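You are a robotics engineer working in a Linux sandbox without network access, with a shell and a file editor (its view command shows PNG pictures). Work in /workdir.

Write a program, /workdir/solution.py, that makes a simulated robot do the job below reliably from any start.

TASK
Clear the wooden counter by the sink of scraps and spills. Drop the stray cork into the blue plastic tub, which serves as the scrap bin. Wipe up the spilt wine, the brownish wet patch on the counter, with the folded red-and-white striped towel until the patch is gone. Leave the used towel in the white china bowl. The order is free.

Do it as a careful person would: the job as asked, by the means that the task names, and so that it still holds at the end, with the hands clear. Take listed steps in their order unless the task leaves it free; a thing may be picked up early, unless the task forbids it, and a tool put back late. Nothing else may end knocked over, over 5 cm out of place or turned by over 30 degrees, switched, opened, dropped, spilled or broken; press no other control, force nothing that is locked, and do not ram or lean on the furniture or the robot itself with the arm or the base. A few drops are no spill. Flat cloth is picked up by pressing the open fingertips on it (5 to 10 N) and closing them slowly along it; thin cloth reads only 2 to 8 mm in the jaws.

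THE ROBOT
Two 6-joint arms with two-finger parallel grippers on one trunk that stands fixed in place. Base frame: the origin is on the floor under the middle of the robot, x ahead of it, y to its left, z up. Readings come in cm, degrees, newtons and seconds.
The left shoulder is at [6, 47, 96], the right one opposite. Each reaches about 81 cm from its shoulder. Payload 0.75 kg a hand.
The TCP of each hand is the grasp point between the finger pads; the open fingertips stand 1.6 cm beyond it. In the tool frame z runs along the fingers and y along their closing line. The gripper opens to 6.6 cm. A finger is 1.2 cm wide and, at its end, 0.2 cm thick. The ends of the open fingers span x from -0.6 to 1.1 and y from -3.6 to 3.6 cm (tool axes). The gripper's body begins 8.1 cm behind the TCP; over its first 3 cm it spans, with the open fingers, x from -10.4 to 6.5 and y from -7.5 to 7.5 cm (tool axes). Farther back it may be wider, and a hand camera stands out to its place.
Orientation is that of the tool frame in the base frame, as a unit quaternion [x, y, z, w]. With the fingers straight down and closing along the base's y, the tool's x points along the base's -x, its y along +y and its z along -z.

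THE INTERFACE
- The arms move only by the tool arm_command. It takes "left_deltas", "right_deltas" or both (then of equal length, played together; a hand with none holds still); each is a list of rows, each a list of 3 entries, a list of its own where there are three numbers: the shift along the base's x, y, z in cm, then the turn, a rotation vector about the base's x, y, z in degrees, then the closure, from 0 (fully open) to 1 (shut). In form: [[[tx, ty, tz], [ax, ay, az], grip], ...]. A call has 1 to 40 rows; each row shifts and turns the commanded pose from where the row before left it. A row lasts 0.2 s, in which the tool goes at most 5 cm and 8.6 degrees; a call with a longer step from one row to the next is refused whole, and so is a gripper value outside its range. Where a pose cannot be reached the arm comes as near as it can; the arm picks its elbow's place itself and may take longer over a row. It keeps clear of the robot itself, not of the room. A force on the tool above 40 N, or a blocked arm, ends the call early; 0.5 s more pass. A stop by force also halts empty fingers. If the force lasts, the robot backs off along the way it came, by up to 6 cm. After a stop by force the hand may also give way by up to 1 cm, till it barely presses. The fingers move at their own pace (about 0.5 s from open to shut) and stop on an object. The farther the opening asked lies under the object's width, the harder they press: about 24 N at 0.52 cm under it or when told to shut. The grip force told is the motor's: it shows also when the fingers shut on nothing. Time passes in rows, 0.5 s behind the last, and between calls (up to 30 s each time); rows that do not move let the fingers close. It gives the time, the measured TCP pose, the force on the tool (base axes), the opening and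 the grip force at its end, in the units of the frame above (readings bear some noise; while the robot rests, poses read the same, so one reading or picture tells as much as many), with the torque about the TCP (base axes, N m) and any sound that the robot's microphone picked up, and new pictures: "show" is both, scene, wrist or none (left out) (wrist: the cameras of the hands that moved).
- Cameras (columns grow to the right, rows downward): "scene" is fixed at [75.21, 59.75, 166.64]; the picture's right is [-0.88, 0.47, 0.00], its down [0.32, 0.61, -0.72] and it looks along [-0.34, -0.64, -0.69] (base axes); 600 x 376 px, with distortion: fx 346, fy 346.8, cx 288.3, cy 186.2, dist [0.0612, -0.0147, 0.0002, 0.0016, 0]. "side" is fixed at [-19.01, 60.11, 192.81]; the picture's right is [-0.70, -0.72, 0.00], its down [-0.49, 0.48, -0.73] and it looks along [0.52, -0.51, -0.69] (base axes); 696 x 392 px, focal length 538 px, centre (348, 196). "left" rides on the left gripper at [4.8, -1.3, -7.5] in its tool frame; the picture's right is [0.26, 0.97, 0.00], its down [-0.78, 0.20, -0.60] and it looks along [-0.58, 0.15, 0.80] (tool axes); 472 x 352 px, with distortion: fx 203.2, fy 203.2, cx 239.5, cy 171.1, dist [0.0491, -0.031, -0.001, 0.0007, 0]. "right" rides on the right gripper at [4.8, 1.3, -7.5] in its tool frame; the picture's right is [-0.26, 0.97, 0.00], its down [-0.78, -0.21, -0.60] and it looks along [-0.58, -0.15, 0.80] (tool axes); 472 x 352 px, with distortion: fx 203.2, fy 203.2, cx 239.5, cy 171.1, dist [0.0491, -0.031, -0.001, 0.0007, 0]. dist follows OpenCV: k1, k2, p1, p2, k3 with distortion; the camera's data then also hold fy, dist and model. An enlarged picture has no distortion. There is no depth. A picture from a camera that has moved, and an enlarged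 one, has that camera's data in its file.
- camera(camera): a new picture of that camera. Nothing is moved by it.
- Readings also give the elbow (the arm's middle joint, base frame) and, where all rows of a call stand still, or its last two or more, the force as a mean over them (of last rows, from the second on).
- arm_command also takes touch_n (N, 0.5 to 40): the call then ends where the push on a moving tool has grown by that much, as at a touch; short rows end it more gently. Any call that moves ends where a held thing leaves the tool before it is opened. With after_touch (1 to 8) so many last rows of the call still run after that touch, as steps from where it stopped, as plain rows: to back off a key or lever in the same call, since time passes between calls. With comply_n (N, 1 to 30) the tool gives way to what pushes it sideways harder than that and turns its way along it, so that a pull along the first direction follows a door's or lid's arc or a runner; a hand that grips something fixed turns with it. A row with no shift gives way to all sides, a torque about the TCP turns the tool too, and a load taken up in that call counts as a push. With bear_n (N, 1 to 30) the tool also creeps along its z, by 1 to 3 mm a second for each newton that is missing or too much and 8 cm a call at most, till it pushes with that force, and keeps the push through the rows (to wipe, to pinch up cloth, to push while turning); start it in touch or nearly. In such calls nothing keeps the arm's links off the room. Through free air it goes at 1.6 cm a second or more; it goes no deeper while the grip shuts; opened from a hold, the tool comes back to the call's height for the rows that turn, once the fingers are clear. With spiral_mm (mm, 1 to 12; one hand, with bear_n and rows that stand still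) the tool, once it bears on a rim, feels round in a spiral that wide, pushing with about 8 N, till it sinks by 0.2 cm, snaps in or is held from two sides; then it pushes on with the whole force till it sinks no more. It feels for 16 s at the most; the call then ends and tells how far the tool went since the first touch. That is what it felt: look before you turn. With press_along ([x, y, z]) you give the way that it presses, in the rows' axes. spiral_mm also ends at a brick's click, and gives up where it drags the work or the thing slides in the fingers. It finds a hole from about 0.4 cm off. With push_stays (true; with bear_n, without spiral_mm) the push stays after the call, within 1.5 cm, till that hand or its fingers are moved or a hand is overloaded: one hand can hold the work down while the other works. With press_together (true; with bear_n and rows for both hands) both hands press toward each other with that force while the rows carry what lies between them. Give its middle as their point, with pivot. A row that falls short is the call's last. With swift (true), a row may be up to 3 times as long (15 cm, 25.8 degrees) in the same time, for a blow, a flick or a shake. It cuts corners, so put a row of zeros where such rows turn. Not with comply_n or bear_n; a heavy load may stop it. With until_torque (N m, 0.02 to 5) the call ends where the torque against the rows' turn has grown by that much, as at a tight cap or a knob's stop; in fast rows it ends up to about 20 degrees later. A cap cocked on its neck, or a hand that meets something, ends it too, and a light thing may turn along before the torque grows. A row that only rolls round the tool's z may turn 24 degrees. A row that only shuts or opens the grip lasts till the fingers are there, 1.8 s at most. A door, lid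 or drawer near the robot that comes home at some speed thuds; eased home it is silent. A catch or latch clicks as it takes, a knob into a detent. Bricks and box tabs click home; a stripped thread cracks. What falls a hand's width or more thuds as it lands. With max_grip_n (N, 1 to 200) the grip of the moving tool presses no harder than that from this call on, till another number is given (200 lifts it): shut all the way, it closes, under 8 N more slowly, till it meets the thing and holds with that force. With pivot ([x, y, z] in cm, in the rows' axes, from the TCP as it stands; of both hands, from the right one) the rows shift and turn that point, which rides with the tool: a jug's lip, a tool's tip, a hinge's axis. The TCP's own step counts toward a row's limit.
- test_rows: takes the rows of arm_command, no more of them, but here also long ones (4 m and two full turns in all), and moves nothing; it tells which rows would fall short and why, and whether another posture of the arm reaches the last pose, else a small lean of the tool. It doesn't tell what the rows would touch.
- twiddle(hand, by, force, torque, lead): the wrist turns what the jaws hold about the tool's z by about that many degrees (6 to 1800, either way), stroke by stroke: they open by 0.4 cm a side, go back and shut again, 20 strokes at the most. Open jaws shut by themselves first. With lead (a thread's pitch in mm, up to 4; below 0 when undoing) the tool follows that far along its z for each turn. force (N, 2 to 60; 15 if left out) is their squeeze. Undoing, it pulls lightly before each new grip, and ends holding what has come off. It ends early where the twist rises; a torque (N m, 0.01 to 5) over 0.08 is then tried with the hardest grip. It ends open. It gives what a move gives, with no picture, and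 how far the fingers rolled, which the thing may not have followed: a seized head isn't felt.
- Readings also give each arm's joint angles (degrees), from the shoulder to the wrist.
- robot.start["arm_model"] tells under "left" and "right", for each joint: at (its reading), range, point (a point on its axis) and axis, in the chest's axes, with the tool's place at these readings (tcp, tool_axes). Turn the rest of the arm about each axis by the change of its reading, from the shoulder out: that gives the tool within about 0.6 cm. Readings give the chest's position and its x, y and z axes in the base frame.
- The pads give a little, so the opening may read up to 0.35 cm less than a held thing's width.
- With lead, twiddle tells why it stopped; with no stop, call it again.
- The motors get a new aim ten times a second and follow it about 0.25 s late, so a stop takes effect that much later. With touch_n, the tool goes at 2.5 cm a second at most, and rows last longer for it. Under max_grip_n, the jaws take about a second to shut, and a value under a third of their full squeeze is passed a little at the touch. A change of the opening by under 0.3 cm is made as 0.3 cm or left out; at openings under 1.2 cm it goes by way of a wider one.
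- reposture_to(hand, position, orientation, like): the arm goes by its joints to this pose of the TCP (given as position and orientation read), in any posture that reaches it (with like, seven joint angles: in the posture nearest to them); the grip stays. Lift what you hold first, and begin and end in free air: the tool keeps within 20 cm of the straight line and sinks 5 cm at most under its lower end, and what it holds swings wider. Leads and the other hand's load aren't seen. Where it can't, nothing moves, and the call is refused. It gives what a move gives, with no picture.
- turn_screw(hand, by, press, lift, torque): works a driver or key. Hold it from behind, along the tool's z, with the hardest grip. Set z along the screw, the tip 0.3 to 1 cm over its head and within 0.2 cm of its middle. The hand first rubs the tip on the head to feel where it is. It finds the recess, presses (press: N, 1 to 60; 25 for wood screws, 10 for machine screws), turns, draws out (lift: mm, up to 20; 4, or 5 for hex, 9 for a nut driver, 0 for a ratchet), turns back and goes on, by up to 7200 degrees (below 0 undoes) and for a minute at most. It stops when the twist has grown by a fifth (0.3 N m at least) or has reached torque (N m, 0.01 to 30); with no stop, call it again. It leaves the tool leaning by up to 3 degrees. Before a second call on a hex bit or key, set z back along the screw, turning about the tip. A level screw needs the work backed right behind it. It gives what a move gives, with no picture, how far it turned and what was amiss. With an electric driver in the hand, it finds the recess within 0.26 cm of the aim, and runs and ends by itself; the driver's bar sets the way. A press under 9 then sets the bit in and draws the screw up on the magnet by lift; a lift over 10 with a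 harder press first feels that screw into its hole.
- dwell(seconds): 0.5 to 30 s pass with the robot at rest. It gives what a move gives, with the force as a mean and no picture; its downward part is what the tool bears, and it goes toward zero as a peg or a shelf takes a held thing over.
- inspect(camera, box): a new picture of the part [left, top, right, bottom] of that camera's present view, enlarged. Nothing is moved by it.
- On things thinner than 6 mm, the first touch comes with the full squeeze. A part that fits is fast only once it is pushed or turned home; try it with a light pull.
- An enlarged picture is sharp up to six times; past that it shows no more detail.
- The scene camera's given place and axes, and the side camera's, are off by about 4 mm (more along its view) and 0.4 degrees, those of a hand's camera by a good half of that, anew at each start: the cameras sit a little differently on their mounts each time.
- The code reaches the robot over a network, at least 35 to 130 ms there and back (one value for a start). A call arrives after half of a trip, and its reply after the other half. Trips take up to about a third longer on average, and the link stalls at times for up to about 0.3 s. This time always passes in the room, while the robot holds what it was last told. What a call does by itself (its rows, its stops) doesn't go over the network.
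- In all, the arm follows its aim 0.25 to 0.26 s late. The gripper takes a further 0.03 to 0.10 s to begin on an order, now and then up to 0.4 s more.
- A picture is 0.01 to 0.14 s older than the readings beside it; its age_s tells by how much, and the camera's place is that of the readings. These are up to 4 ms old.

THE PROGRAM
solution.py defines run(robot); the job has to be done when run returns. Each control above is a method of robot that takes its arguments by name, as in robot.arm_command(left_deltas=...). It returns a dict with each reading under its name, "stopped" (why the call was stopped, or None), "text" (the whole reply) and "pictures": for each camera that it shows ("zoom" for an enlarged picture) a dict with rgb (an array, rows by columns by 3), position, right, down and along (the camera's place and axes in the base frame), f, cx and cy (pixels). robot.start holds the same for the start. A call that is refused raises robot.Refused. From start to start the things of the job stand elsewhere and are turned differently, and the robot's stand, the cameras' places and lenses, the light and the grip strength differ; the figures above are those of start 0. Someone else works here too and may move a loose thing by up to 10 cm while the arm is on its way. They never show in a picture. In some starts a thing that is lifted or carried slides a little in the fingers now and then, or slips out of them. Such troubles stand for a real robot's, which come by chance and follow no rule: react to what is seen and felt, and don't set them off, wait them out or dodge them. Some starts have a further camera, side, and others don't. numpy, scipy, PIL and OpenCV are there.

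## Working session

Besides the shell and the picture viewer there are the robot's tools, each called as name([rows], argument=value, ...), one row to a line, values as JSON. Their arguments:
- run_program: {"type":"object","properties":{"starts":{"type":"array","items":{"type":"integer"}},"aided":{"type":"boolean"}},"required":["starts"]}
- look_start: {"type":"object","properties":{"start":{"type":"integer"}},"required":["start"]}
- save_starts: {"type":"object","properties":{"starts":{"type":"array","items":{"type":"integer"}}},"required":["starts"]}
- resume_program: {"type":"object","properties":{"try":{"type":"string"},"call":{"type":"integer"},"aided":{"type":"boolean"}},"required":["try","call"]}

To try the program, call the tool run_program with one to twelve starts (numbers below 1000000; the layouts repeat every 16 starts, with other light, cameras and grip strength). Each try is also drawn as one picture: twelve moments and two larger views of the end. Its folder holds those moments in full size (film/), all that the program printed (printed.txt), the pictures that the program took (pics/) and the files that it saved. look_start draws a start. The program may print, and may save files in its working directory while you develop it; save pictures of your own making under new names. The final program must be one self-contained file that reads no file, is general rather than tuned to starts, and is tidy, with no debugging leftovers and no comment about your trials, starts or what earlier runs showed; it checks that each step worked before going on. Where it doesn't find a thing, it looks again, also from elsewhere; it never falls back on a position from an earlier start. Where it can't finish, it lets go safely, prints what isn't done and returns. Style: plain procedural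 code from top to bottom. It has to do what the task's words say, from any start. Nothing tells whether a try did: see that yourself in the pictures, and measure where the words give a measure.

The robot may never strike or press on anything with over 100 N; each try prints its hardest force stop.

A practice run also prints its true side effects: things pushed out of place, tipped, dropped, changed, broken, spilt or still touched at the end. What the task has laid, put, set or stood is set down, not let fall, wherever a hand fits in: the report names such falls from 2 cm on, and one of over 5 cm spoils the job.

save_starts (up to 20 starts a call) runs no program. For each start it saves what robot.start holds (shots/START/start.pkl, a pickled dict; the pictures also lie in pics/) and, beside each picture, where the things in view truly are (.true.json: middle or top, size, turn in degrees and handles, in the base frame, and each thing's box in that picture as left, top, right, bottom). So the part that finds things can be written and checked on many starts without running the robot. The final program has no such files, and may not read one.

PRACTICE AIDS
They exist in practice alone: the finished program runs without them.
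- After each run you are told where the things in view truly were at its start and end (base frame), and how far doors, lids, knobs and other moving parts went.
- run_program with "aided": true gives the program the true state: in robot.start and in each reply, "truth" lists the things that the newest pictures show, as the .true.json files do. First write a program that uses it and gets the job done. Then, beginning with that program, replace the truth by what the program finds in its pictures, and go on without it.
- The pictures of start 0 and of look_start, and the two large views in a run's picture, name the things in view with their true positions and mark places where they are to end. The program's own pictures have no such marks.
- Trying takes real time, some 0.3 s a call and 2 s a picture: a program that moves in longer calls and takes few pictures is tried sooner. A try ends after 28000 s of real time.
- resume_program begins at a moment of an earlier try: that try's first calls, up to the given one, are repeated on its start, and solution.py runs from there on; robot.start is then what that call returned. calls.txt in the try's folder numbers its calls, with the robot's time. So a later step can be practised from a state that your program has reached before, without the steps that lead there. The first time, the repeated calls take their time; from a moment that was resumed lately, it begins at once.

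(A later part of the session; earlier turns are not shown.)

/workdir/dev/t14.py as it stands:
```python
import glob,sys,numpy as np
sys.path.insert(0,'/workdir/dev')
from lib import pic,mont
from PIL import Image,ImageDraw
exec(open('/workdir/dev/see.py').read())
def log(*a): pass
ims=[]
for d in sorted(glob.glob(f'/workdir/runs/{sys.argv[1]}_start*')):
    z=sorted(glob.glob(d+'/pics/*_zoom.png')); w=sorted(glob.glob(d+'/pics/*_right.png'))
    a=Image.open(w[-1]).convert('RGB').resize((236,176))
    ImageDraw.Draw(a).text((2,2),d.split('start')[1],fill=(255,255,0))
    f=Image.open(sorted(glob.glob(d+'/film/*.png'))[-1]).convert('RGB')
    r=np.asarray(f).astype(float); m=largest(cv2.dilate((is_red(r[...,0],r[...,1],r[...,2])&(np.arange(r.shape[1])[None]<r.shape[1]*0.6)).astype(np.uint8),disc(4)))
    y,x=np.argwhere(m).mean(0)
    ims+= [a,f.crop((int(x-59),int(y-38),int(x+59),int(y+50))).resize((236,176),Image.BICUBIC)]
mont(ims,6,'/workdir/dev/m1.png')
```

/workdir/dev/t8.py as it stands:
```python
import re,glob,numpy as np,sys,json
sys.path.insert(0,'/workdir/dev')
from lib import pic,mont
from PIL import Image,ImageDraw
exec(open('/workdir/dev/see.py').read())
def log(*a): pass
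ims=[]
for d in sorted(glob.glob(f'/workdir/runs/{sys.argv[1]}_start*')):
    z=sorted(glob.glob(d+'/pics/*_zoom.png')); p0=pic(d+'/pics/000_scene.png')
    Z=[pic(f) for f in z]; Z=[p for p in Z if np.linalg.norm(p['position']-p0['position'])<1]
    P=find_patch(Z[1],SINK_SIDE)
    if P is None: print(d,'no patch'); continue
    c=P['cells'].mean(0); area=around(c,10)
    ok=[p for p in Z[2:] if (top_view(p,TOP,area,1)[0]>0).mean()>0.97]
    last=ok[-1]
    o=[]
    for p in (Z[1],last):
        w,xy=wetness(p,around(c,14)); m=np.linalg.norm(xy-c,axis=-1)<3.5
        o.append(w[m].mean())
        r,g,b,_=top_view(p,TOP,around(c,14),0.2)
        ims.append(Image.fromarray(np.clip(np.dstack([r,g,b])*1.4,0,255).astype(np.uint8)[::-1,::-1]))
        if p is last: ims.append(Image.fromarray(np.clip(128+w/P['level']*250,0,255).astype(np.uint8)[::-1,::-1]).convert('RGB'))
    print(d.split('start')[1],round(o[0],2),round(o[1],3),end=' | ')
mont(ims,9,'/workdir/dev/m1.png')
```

run_program(starts=[3020,3021,3022,3023,3104,3105,3106,3107,3108,3109,3110,3111], aided=false)

```text
start 3020: the program ran to its end; ended at 216 s after 151 calls; force stops 0; side effects: none; picture: runs/043_start3020/film.png
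truly, at the start (base frame, cm): cork middle [51.5, 33.9, 91.3], turned -67.0 degrees; food tub middle [73.7, 26.1, 94.0], turned -166.0 degrees; folded tea towel middle [43.4, 2.2, 90.8], turned -69.0 degrees; china bowl middle [41.6, -25.0, 94.3], turned -90.0 degrees; bagged parcel middle [63.0, -38.3, 98.0], turned -90.0 degrees
truly, at the end (base frame, cm): cork middle [72.7, 25.4, 91.6], turned -115.0 degrees; food tub middle [73.7, 26.1, 94.0], turned -165.0 degrees; folded tea towel middle [40.7, -26.4, 96.7], turned 13.0 degrees; china bowl middle [41.6, -25.0, 94.3], turned -90.0 degrees
truly, parts that move: cold tap turns from 0 (shut) to 90 (open) degrees: 0 at the start, 0 to 0 on the way, 0 at the end

start 3021: the program ran to its end; ended at 245 s after 173 calls; force stops 0; side effects: none; picture: runs/043_start3021/film.png
truly, at the start (base frame, cm): cork middle [41.2, 20.6, 91.3], turned -79.0 degrees; food tub middle [73.6, 20.1, 94.0], turned 112.0 degrees; folded tea towel middle [43.1, 0.7, 90.8], turned -89.0 degrees; china bowl middle [40.0, -28.1, 94.3], turned -90.0 degrees; bagged parcel middle [61.4, -41.4, 98.0], turned -90.0 degrees
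truly, at the end (base frame, cm): cork middle [72.1, 20.4, 91.6], turned -121.0 degrees; food tub middle [73.6, 20.1, 94.0], turned 112.0 degrees; folded tea towel middle [35.8, -27.9, 95.7], turned -51.0 degrees; china bowl middle [39.7, -28.7, 94.3], turned -100.0 degrees
truly, parts that move: cold tap turns from 0 (shut) to 90 (open) degrees: 0 at the start, 0 to 0 on the way, 0 at the end

start 3022: the program ran to its end; ended at 256 s after 168 calls; force stops 0; side effects: none; picture: runs/043_start3022/film.png
truly, at the start (base frame, cm): cork middle [44.7, 14.8, 91.3], turned -129.0 degrees; food tub middle [68.8, 15.7, 94.0], turned -22.0 degrees; folded tea towel middle [39.4, -14.9, 90.8], turned -91.0 degrees; china bowl middle [40.0, -36.1, 94.3], turned -90.0 degrees; bagged parcel middle [68.3, -23.5, 98.0], turned -90.0 degrees
truly, at the end (base frame, cm): cork middle [70.0, 16.3, 91.7], turned -119.0 degrees; food tub middle [68.8, 15.7, 94.0], turned -22.0 degrees; folded tea towel middle [38.4, -36.8, 96.4], turned -73.0 degrees; china bowl middle [39.9, -36.2, 94.3], turned -92.0 degrees
truly, parts that move: cold tap turns from 0 (shut) to 90 (open) degrees: 0 at the start, 0 to 0 on the way, 0 at the end

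start 3023: the program ran to its end; ended at 220 s after 151 calls; force stops 0; side effects: none; picture: runs/043_start3023/film.png
truly, at the start (base frame, cm): cork middle [36.5, 26.7, 91.3], turned 4.0 degrees; food tub middle [71.6, 21.7, 94.0], turned 95.0 degrees; folded tea towel middle [38.2, -2.5, 90.8], turned 130.0 degrees; china bowl middle [42.9, -30.0, 94.3], turned -90.0 degrees; bagged parcel middle [64.3, -43.3, 98.0], turned -90.0 degrees
truly, at the end (base frame, cm): cork middle [70.1, 21.2, 91.6], turned 72.0 degrees; food tub middle [71.6, 21.7, 94.0], turned 95.0 degrees; folded tea towel middle [42.8, -29.5, 94.9], turned 145.0 degrees; china bowl middle [42.9, -30.0, 94.3], turned -90.0 degrees
truly, parts that move: cold tap turns from 0 (shut) to 90 (open) degrees: 0 at the start, 0 to 0 on the way, 0 at the end

start 3104: the program ran to its end; ended at 232 s after 155 calls; force stops 0; side effects: none; picture: runs/043_start3104/film.png
truly, at the start (base frame, cm): cork middle [55.1, 32.9, 91.3], turned -58.0 degrees; food tub middle [74.5, 21.7, 94.0], turned -111.0 degrees; folded tea towel middle [40.7, 1.2, 90.8], turned -33.0 degrees; china bowl middle [43.7, -25.0, 94.3], turned -90.0 degrees; bagged parcel middle [65.1, -38.3, 98.0], turned -90.0 degrees
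truly, at the end (base frame, cm): cork middle [72.6, 22.1, 91.6], turned -118.0 degrees; food tub middle [74.5, 21.7, 94.0], turned -111.0 degrees; folded tea towel middle [42.6, -25.2, 95.2], turned -31.0 degrees; china bowl middle [43.6, -24.9, 94.3], turned -91.0 degrees
truly, parts that move: cold tap turns from 0 (shut) to 90 (open) degrees: 0 at the start, 0 to 0 on the way, 0 at the end

start 3105: the program ran to its end; ended at 244 s after 175 calls; force stops 0; side effects: none; picture: runs/043_start3105/film.png
truly, at the start (base frame, cm): cork middle [43.0, 13.6, 91.3], turned 167.0 degrees; food tub middle [73.5, 24.6, 94.0], turned 67.0 degrees; folded tea towel middle [38.6, -4.9, 90.8], turned -36.0 degrees; china bowl middle [40.0, -28.4, 94.3], turned -90.0 degrees; bagged parcel middle [61.4, -41.7, 98.0], turned -90.0 degrees
truly, at the end (base frame, cm): cork middle [71.8, 25.0, 91.6], turned -103.0 degrees; food tub middle [73.5, 24.6, 94.0], turned 67.0 degrees; folded tea towel middle [38.8, -28.8, 95.9], turned -32.0 degrees; china bowl middle [39.9, -28.5, 94.3], turned -89.0 degrees
truly, parts that move: cold tap turns from 0 (shut) to 90 (open) degrees: 0 at the start, 0 to 0 on the way, 0 at the end

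start 3106: the program ran to its end; ended at 243 s after 173 calls; force stops 0; side effects: none; picture: runs/043_start3106/film.png
truly, at the start (base frame, cm): cork middle [48.6, 29.1, 91.3], turned 110.0 degrees; food tub middle [74.4, 20.4, 94.0], turned 1.0 degrees; folded tea towel middle [37.1, 0.9, 90.8], turned -90.0 degrees; china bowl middle [42.5, -25.0, 94.3], turned -90.0 degrees; bagged parcel middle [63.9, -38.3, 98.0], turned -90.0 degrees
truly, at the end (base frame, cm): cork middle [73.1, 19.9, 91.6], turned 62.0 degrees; food tub middle [74.4, 20.4, 94.0], turned 1.0 degrees; folded tea towel middle [44.4, -24.2, 96.1], turned -62.0 degrees; china bowl middle [42.1, -25.0, 94.3], turned -91.0 degrees
truly, parts that move: cold tap turns from 0 (shut) to 90 (open) degrees: 0 at the start, 0 to 0 on the way, 0 at the end

start 3107: the program ran to its end; ended at 243 s after 167 calls; force stops 0; side effects: none; picture: runs/043_start3107/film.png
truly, at the start (base frame, cm): cork middle [41.6, 13.6, 91.3], turned -131.0 degrees; food tub middle [69.5, 15.7, 94.0], turned -16.0 degrees; folded tea towel middle [43.1, -8.5, 90.8], turned 93.0 degrees; china bowl middle [40.0, -36.8, 94.3], turned -90.0 degrees
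truly, at the end (base frame, cm): cork middle [67.9, 16.0, 91.6], turned -117.0 degrees; food tub middle [69.5, 15.7, 94.0], turned -16.0 degrees; folded tea towel middle [40.6, -37.2, 95.9], turned 140.0 degrees; china bowl middle [40.0, -36.8, 94.3], turned -90.0 degrees
truly, parts that move: cold tap turns from 0 (shut) to 90 (open) degrees: 0 at the start, 0 to 0 on the way, 0 at the end

start 3108: the program ran to its end; ended at 215 s after 148 calls; force stops 0; side effects: none; picture: runs/043_start3108/film.png
truly, at the start (base frame, cm): cork middle [40.5, 18.3, 91.3], turned 179.0 degrees; food tub middle [70.6, 11.2, 94.0], turned 149.0 degrees; folded tea towel middle [39.3, -7.7, 90.8], turned -95.0 degrees; china bowl middle [41.2, -35.0, 94.3], turned -90.0 degrees
truly, at the end (base frame, cm): cork middle [69.2, 11.7, 91.6], turned -115.0 degrees; food tub middle [70.6, 11.2, 94.0], turned 150.0 degrees; folded tea towel middle [39.9, -35.1, 96.4], turned -75.0 degrees; china bowl middle [41.2, -35.0, 94.3], turned -90.0 degrees
truly, parts that move: cold tap turns from 0 (shut) to 90 (open) degrees: 0 at the start, 0 to 0 on the way, 0 at the end

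start 3109: the program ran to its end; ended at 262 s after 182 calls; force stops 0; side effects: none; picture: runs/043_start3109/film.png
truly, at the start (base frame, cm): cork middle [44.7, 7.8, 91.3], turned 88.0 degrees; food tub middle [65.7, 14.1, 94.0], turned 107.0 degrees; folded tea towel middle [42.3, -14.1, 90.8], turned 89.0 degrees; china bowl middle [40.0, -37.0, 94.3], turned -90.0 degrees; bagged parcel middle [68.3, -24.4, 98.0], turned -90.0 degrees
truly, at the end (base frame, cm): cork middle [67.4, 13.8, 91.7], turned 108.0 degrees; food tub middle [65.7, 14.1, 94.0], turned 107.0 degrees; folded tea towel middle [39.0, -37.4, 94.7], turned 109.0 degrees; china bowl middle [40.0, -36.9, 94.3], turned -91.0 degrees
truly, parts that move: cold tap turns from 0 (shut) to 90 (open) degrees: 0 at the start, 0 to 0 on the way, 0 at the end

start 3110: the program ran to its end; ended at 247 s after 172 calls; force stops 0; side effects: none; picture: runs/043_start3110/film.png
truly, at the start (base frame, cm): cork middle [41.0, 24.3, 91.3], turned -104.0 degrees; food tub middle [68.9, 12.3, 94.0], turned -137.0 degrees; folded tea towel middle [44.5, -7.2, 90.8], turned 123.0 degrees; china bowl middle [42.0, -30.0, 94.3], turned -90.0 degrees
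truly, at the end (base frame, cm): cork middle [67.0, 12.9, 91.6], turned -124.0 degrees; food tub middle [68.9, 12.3, 94.0], turned -137.0 degrees; folded tea towel middle [40.6, -28.5, 96.1], turned 164.0 degrees; china bowl middle [42.1, -30.0, 94.3], turned -88.0 degrees
truly, parts that move: cold tap turns from 0 (shut) to 90 (open) degrees: 0 at the start, 0 to 0 on the way, 0 at the end

start 3111: the program ran to its end; ended at 248 s after 166 calls; force stops 0; side effects: none; picture: runs/043_start3111/film.png
truly, at the start (base frame, cm): cork middle [36.1, 20.1, 91.3], turned -48.0 degrees; food tub middle [69.8, 15.5, 94.0], turned 75.0 degrees; folded tea towel middle [38.5, -13.1, 90.8], turned 65.0 degrees; china bowl middle [40.0, -35.8, 94.3], turned -90.0 degrees
truly, at the end (base frame, cm): cork middle [68.5, 15.6, 91.6], turned -164.0 degrees; food tub middle [69.8, 15.5, 94.0], turned 75.0 degrees; folded tea towel middle [39.3, -36.2, 96.0], turned 108.0 degrees; china bowl middle [40.0, -35.8, 94.3], turned -90.0 degrees
truly, parts that move: cold tap turns from 0 (shut) to 90 (open) degrees: 0 at the start, 0 to 0 on the way, 0 at the end
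```

```bash
cd /workdir && for d in runs/043_start*; do echo -n "$(cat $d/printed.txt | wc -c) "; done; echo; python3 dev/t8.py 043; cp dev/m1.png dev/m2.png; python3 dev/t14.py 043
```

```text
0 0 0 0 0 0 0 0 0 0 0 0 
3020 0.33 -0.008 | 3021 0.36 0.031 | 3022 0.27 -0.004 | 3023 0.45 0.012 | 3104 0.44 0.017 | 3105 0.47 0.028 | 3106 0.38 0.022 | 3107 0.44 0.019 | 3108 0.35 0.026 | 3109 0.45 0.027 | 3110 0.38 0.027 | 3111 0.36 0.025 | 
```

View /workdir/dev/m2.png

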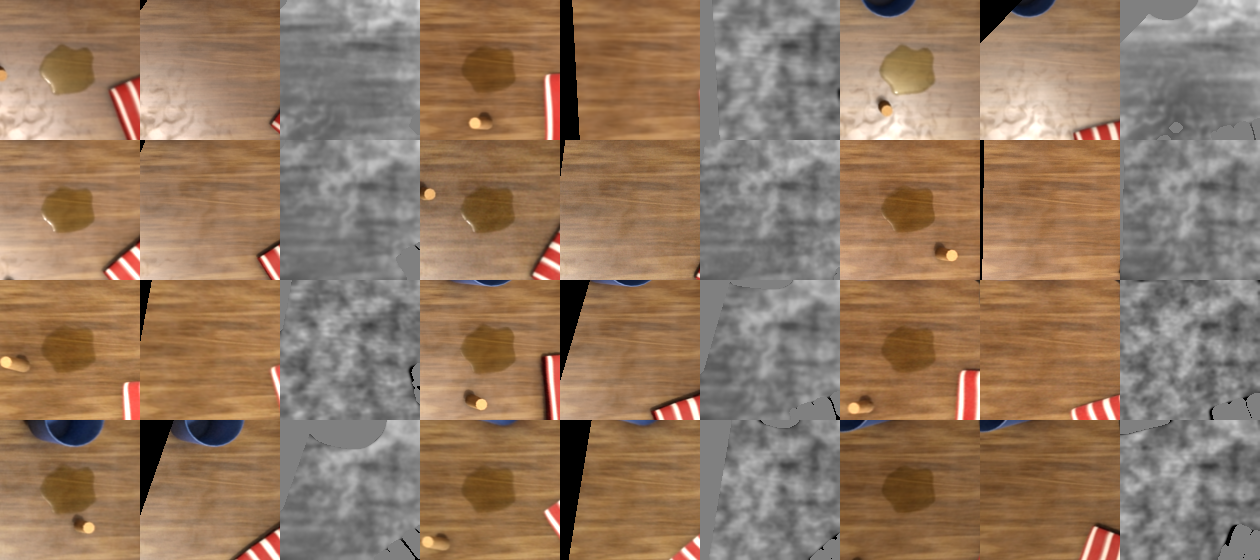

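View /workdir/dev/m1.png

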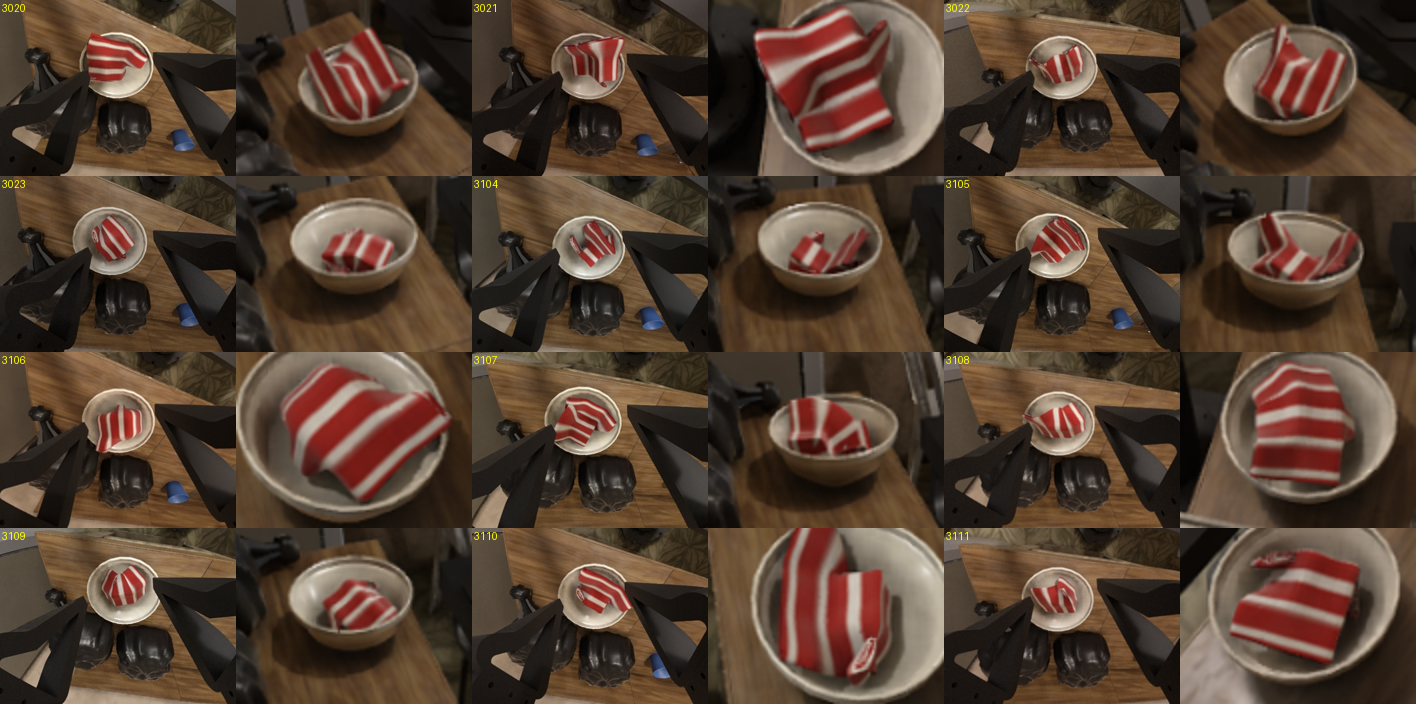

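run_program(starts=[41208,52313,63418,74523,85628,96733,107838,118943,230048,341153,452258,563363], aided=false)

```text
start 41208: the program ran to its end; ended at 246 s after 167 calls; force stops 0; side effects: none; picture: runs/044_start41208/film.png
truly, at the start (base frame, cm): cork middle [38.3, 23.4, 91.3], turned 162.0 degrees; food tub middle [74.7, 18.6, 94.0], turned 133.0 degrees; folded tea towel middle [41.0, -12.2, 90.8], turned 79.0 degrees; china bowl middle [39.1, -35.0, 94.3], turned -90.0 degrees
truly, at the end (base frame, cm): cork middle [73.1, 20.3, 91.6], turned -115.0 degrees; food tub middle [74.7, 18.6, 94.0], turned 133.0 degrees; folded tea towel middle [39.6, -35.4, 95.2], turned 122.0 degrees; china bowl middle [39.2, -34.9, 94.3], turned -90.0 degrees
truly, parts that move: cold tap turns from 0 (shut) to 90 (open) degrees: 0 at the start, 0 to 0 on the way, 0 at the end; hot tap turns from 0 (shut) to 90 (open) degrees: 0 at the start, 0 to 0 on the way, 0 at the end

start 52313: the program ran to its end; ended at 255 s after 170 calls; force stops 0; side effects: none; picture: runs/044_start52313/film.png
truly, at the start (base frame, cm): cork middle [51.3, 18.2, 91.3], turned 65.0 degrees; food tub middle [66.2, 20.3, 94.0], turned -26.0 degrees; folded tea towel middle [40.2, -14.4, 90.8], turned 90.0 degrees; china bowl middle [40.0, -38.5, 94.3], turned -90.0 degrees
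truly, at the end (base frame, cm): cork middle [68.0, 18.9, 91.6], turned 69.0 degrees; food tub middle [66.2, 20.3, 94.0], turned -26.0 degrees; folded tea towel middle [38.4, -39.0, 96.6], turned 110.0 degrees; china bowl middle [40.0, -38.5, 94.3], turned -90.0 degrees
truly, parts that move: cold tap turns from 0 (shut) to 90 (open) degrees: 0 at the start, 0 to 0 on the way, 0 at the end; hot tap turns from 0 (shut) to 90 (open) degrees: 0 at the start, 0 to 0 on the way, 0 at the end

start 63418: the program ran to its end; ended at 219 s after 154 calls; force stops 0; side effects: none; picture: runs/044_start63418/film.png
truly, at the start (base frame, cm): cork middle [55.9, 23.9, 91.3], turned -88.0 degrees; food tub middle [67.7, 8.6, 94.0], turned -154.0 degrees; folded tea towel middle [39.7, -6.3, 90.8], turned -57.0 degrees; china bowl middle [40.0, -32.9, 94.3], turned -90.0 degrees
truly, at the end (base frame, cm): cork middle [67.1, 9.4, 91.6], turned -125.0 degrees; food tub middle [67.7, 8.6, 94.0], turned -154.0 degrees; folded tea towel middle [39.3, -31.9, 96.6], turned -45.0 degrees; china bowl middle [40.0, -33.0, 94.3], turned -89.0 degrees
truly, parts that move: cold tap turns from 0 (shut) to 90 (open) degrees: 0 at the start, 0 to 0 on the way, 0 at the end

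start 74523: the program ran to its end; ended at 246 s after 166 calls; force stops 0; side effects: none; picture: runs/044_start74523/film.png
truly, at the start (base frame, cm): cork middle [33.7, 8.9, 91.3], turned 117.0 degrees; food tub middle [66.3, 19.9, 94.0], turned 5.0 degrees; folded tea towel middle [39.5, -10.6, 90.8], turned 139.0 degrees; china bowl middle [40.0, -36.9, 94.3], turned -90.0 degrees; bagged parcel middle [68.3, -24.3, 98.0], turned -90.0 degrees
truly, at the end (base frame, cm): cork middle [66.9, 18.8, 91.7], turned 156.0 degrees; food tub middle [66.3, 19.9, 94.0], turned 5.0 degrees; folded tea towel middle [41.4, -37.6, 95.3], turned 178.0 degrees; china bowl middle [40.0, -36.9, 94.3], turned -90.0 degrees
truly, parts that move: cold tap turns from 0 (shut) to 90 (open) degrees: 0 at the start, 0 to 0 on the way, 0 at the end; hot tap turns from 0 (shut) to 90 (open) degrees: 0 at the start, 0 to 0 on the way, 0 at the end

start 85628: the program ran to its end; ended at 242 s after 172 calls; force stops 0; side effects: none; picture: runs/044_start85628/film.png
truly, at the start (base frame, cm): cork middle [51.5, 33.9, 91.3], turned -67.0 degrees; food tub middle [73.7, 26.1, 94.0], turned -166.0 degrees; folded tea towel middle [43.4, 2.2, 90.8], turned -69.0 degrees; china bowl middle [41.6, -25.0, 94.3], turned -90.0 degrees; bagged parcel middle [63.0, -38.3, 98.0], turned -90.0 degrees
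truly, at the end (base frame, cm): cork middle [72.9, 25.7, 91.6], turned -116.0 degrees; food tub middle [73.7, 26.1, 94.0], turned -165.0 degrees; folded tea towel middle [40.6, -26.1, 96.6], turned 11.0 degrees; china bowl middle [41.6, -25.0, 94.3], turned -90.0 degrees
truly, parts that move: cold tap turns from 0 (shut) to 90 (open) degrees: 0 at the start, 0 to 0 on the way, 0 at the end; hot tap turns from 0 (shut) to 90 (open) degrees: 0 at the start, 0 to 0 on the way, 0 at the end

start 96733: the program ran to its end; ended at 221 s after 154 calls; force stops 0; side effects: none; picture: runs/044_start96733/film.png
truly, at the start (base frame, cm): cork middle [41.2, 20.6, 91.3], turned -79.0 degrees; food tub middle [73.6, 20.1, 94.0], turned 112.0 degrees; folded tea towel middle [43.1, 0.7, 90.8], turned -89.0 degrees; china bowl middle [40.0, -28.1, 94.3], turned -90.0 degrees; bagged parcel middle [61.4, -41.4, 98.0], turned -90.0 degrees
truly, at the end (base frame, cm): cork middle [71.8, 20.1, 91.6], turned -120.0 degrees; food tub middle [73.6, 20.1, 94.0], turned 112.0 degrees; folded tea towel middle [36.9, -29.8, 97.1], turned -57.0 degrees; china bowl middle [40.0, -28.1, 94.3], turned -90.0 degrees
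truly, parts that move: cold tap turns from 0 (shut) to 90 (open) degrees: 0 at the start, 0 to 0 on the way, 0 at the end

start 107838: the program ran to its end; ended at 240 s after 165 calls; force stops 0; side effects: none; picture: runs/044_start107838/film.png
truly, at the start (base frame, cm): cork middle [44.7, 14.8, 91.3], turned -129.0 degrees; food tub middle [68.8, 15.7, 94.0], turned -22.0 degrees; folded tea towel middle [39.4, -14.9, 90.8], turned -91.0 degrees; china bowl middle [40.0, -36.1, 94.3], turned -90.0 degrees
truly, at the end (base frame, cm): cork middle [69.9, 15.7, 91.7], turned -117.0 degrees; food tub middle [68.8, 15.7, 94.0], turned -22.0 degrees; folded tea towel middle [38.2, -35.7, 95.4], turned -54.0 degrees; china bowl middle [39.5, -36.2, 94.3], turned -97.0 degrees
truly, parts that move: cold tap turns from 0 (shut) to 90 (open) degrees: 0 at the start, 0 to 0 on the way, 0 at the end; hot tap turns from 0 (shut) to 90 (open) degrees: 0 at the start, 0 to 0 on the way, 0 at the end

start 118943: the program ran to its end; ended at 238 s after 168 calls; force stops 0; side effects: none; picture: runs/044_start118943/film.png
truly, at the start (base frame, cm): cork middle [36.5, 26.7, 91.3], turned 4.0 degrees; food tub middle [71.6, 21.7, 94.0], turned 95.0 degrees; folded tea towel middle [38.2, -2.5, 90.8], turned 130.0 degrees; china bowl middle [42.9, -30.0, 94.3], turned -90.0 degrees; bagged parcel middle [64.3, -43.3, 98.0], turned -90.0 degrees
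truly, at the end (base frame, cm): cork middle [72.1, 20.3, 91.7], turned 27.0 degrees; food tub middle [71.6, 21.7, 94.0], turned 95.0 degrees; folded tea towel middle [40.9, -28.5, 95.8], turned 170.0 degrees; china bowl middle [42.9, -30.0, 94.3], turned -90.0 degrees
truly, parts that move: cold tap turns from 0 (shut) to 90 (open) degrees: 0 at the start, 0 to 0 on the way, 0 at the end

start 230048: the program ran to its end; ended at 242 s after 172 calls; force stops 0; side effects: none; picture: runs/044_start230048/film.png
truly, at the start (base frame, cm): cork middle [55.1, 32.9, 91.3], turned -58.0 degrees; food tub middle [74.5, 21.7, 94.0], turned -111.0 degrees; folded tea towel middle [40.7, 1.2, 90.8], turned -33.0 degrees; china bowl middle [43.7, -25.0, 94.3], turned -90.0 degrees; bagged parcel middle [65.1, -38.3, 98.0], turned -90.0 degrees
truly, at the end (base frame, cm): cork middle [73.1, 22.0, 91.6], turned -121.0 degrees; food tub middle [74.4, 21.7, 94.0], turned -111.0 degrees; folded tea towel middle [41.8, -27.3, 95.2], turned 24.0 degrees; china bowl middle [43.7, -25.0, 94.3], turned -90.0 degrees
truly, parts that move: cold tap turns from 0 (shut) to 90 (open) degrees: 0 at the start, 0 to 0 on the way, 0 at the end

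start 341153: the program ran to its end; ended at 228 s after 158 calls; force stops 0; side effects: none; picture: runs/044_start341153/film.png
truly, at the start (base frame, cm): cork middle [43.0, 13.6, 91.3], turned 167.0 degrees; food tub middle [73.5, 24.6, 94.0], turned 67.0 degrees; folded tea towel middle [38.6, -4.9, 90.8], turned -36.0 degrees; china bowl middle [40.0, -28.4, 94.3], turned -90.0 degrees; bagged parcel middle [61.4, -41.7, 98.0], turned -90.0 degrees
truly, at the end (base frame, cm): cork middle [72.0, 25.2, 91.6], turned -106.0 degrees; food tub middle [73.5, 24.6, 94.0], turned 67.0 degrees; folded tea towel middle [39.7, -29.5, 95.8], turned -22.0 degrees; china bowl middle [40.0, -28.5, 94.3], turned -89.0 degrees
truly, parts that move: cold tap turns from 0 (shut) to 90 (open) degrees: 0 at the start, 0 to 0 on the way, 0 at the end

start 452258: the program ran to its end; ended at 247 s after 168 calls; force stops 0; side effects: none; picture: runs/044_start452258/film.png
truly, at the start (base frame, cm): cork middle [48.6, 29.1, 91.3], turned 110.0 degrees; food tub middle [74.4, 20.4, 94.0], turned 1.0 degrees; folded tea towel middle [37.1, 0.9, 90.8], turned -90.0 degrees; china bowl middle [42.5, -25.0, 94.3], turned -90.0 degrees; bagged parcel middle [63.9, -38.3, 98.0], turned -90.0 degrees
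truly, at the end (base frame, cm): cork middle [73.1, 20.3, 91.6], turned 53.0 degrees; food tub middle [74.4, 20.4, 94.0], turned 1.0 degrees; folded tea towel middle [41.6, -25.9, 96.4], turned -11.0 degrees; china bowl middle [42.5, -25.0, 94.3], turned -90.0 degrees
truly, parts that move: cold tap turns from 0 (shut) to 90 (open) degrees: 0 at the start, 0 to 0 on the way, 0 at the end

start 563363: the program ran to its end; ended at 243 s after 164 calls; force stops 0; side effects: none; picture: runs/044_start563363/film.png
truly, at the start (base frame, cm): cork middle [41.6, 13.6, 91.3], turned -131.0 degrees; food tub middle [69.5, 15.7, 94.0], turned -16.0 degrees; folded tea towel middle [43.1, -8.5, 90.8], turned 93.0 degrees; china bowl middle [40.0, -36.8, 94.3], turned -90.0 degrees
truly, at the end (base frame, cm): cork middle [68.3, 16.5, 91.6], turned -120.0 degrees; food tub middle [69.5, 15.7, 94.0], turned -16.0 degrees; folded tea towel middle [39.3, -37.0, 96.0], turned 130.0 degrees; china bowl middle [40.0, -36.8, 94.3], turned -90.0 degrees
truly, parts that move: cold tap turns from 0 (shut) to 90 (open) degrees: 0 at the start, 0 to 0 on the way, 0 at the end
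```

```bash
cd /workdir && for d in runs/044_start*; do echo -n "$(cat $d/printed.txt | wc -c) "; done; echo; python3 dev/t8.py 044; cp dev/m1.png dev/m2.png; python3 dev/t14.py 044; echo; md5sum solution.py runs/04[234]_start*/solution.py | cut -c1-32 | sort | uniq -c; grep -n '#' solution.py; wc -l solution.py; tail -22 solution.py
```

```text
0 0 0 0 0 0 0 0 0 0 0 0 
107838 0.38 0.031 | 118943 0.39 0.03 | 230048 0.3 0.026 | 341153 0.3 -0.008 | 41208 0.35 0.026 | 452258 0.39 0.029 | 52313 0.3 0.02 | 563363 0.38 0.029 | 63418 0.36 0.013 | 74523 0.43 0.023 | 85628 0.36 0.011 | 96733 0.4 0.008 | 
     37 525ba0c2158c2c86238ee3fc09a07552
6:# Lengths are in cm, angles in degrees, places in the base frame. An area is (x0, x1, y0, y1).
29:# ---------------------------------------------------------------- pictures
119:# ---------------------------------------------------------------- finding things
227:# ---------------------------------------------------------------- moving
351:# ---------------------------------------------------------------- looking
397:# ---------------------------------------------------------------- the cork
473:# ---------------------------------------------------------------- sliding the towel
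521:# ---------------------------------------------------------------- the wine
569:# ---------------------------------------------------------------- the towel into the bowl
749:# ---------------------------------------------------------------- the job
766 solution.py
        withdraw(robot, "right")
    return False


# ---------------------------------------------------------------- the job

def run(robot):
    now.update(robot.start)
    jobs = ((bin_cork, "the cork is not in the tub"), (wipe_patch, "the wine is not wiped up"),
            (stow_towel, "the towel is not in the bowl"))
    for hand in PARK:
        park(robot, hand)
    for job, missing in jobs:
        try:
            done = job(robot)
        except robot.Refused as refusal:
            print("Refused:", refusal)
            done = False
        if not done:
            print("Not done:", missing)
        for hand in PARK:
            withdraw(robot, hand)
```

View /workdir/dev/m2.png

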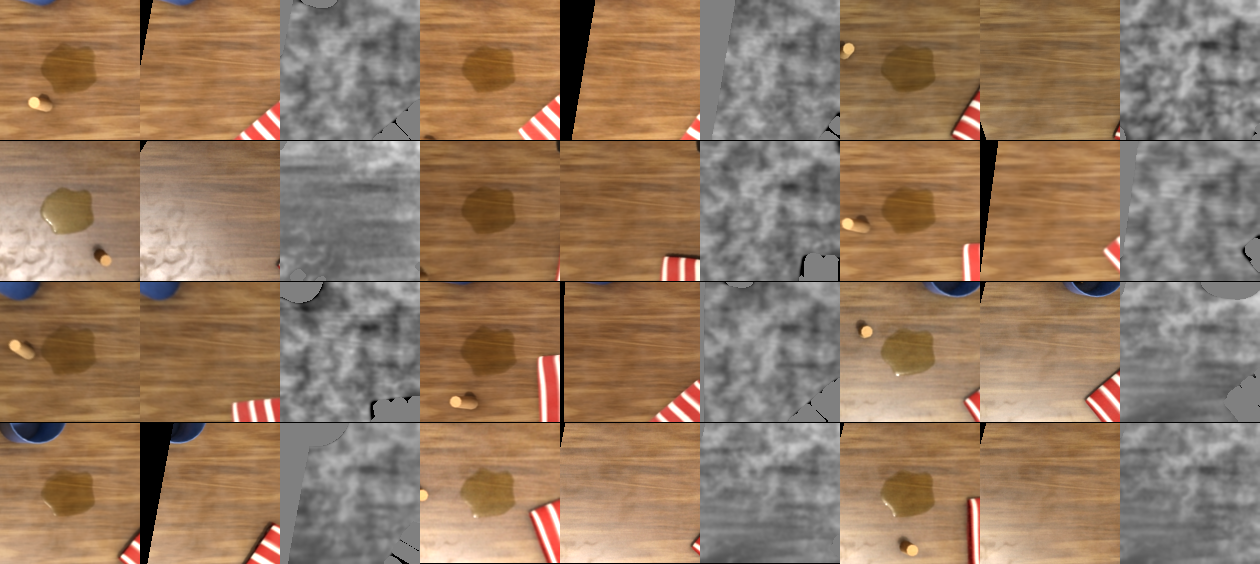

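View /workdir/dev/m1.png

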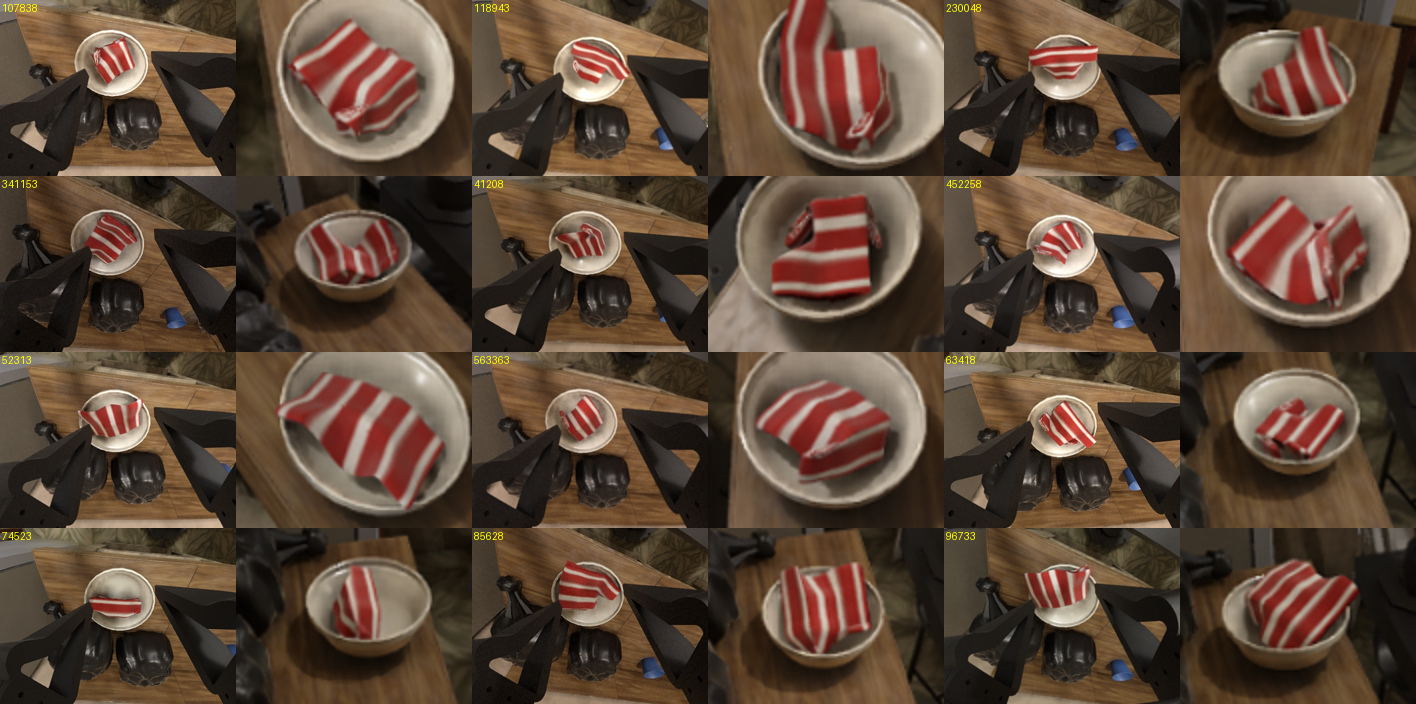

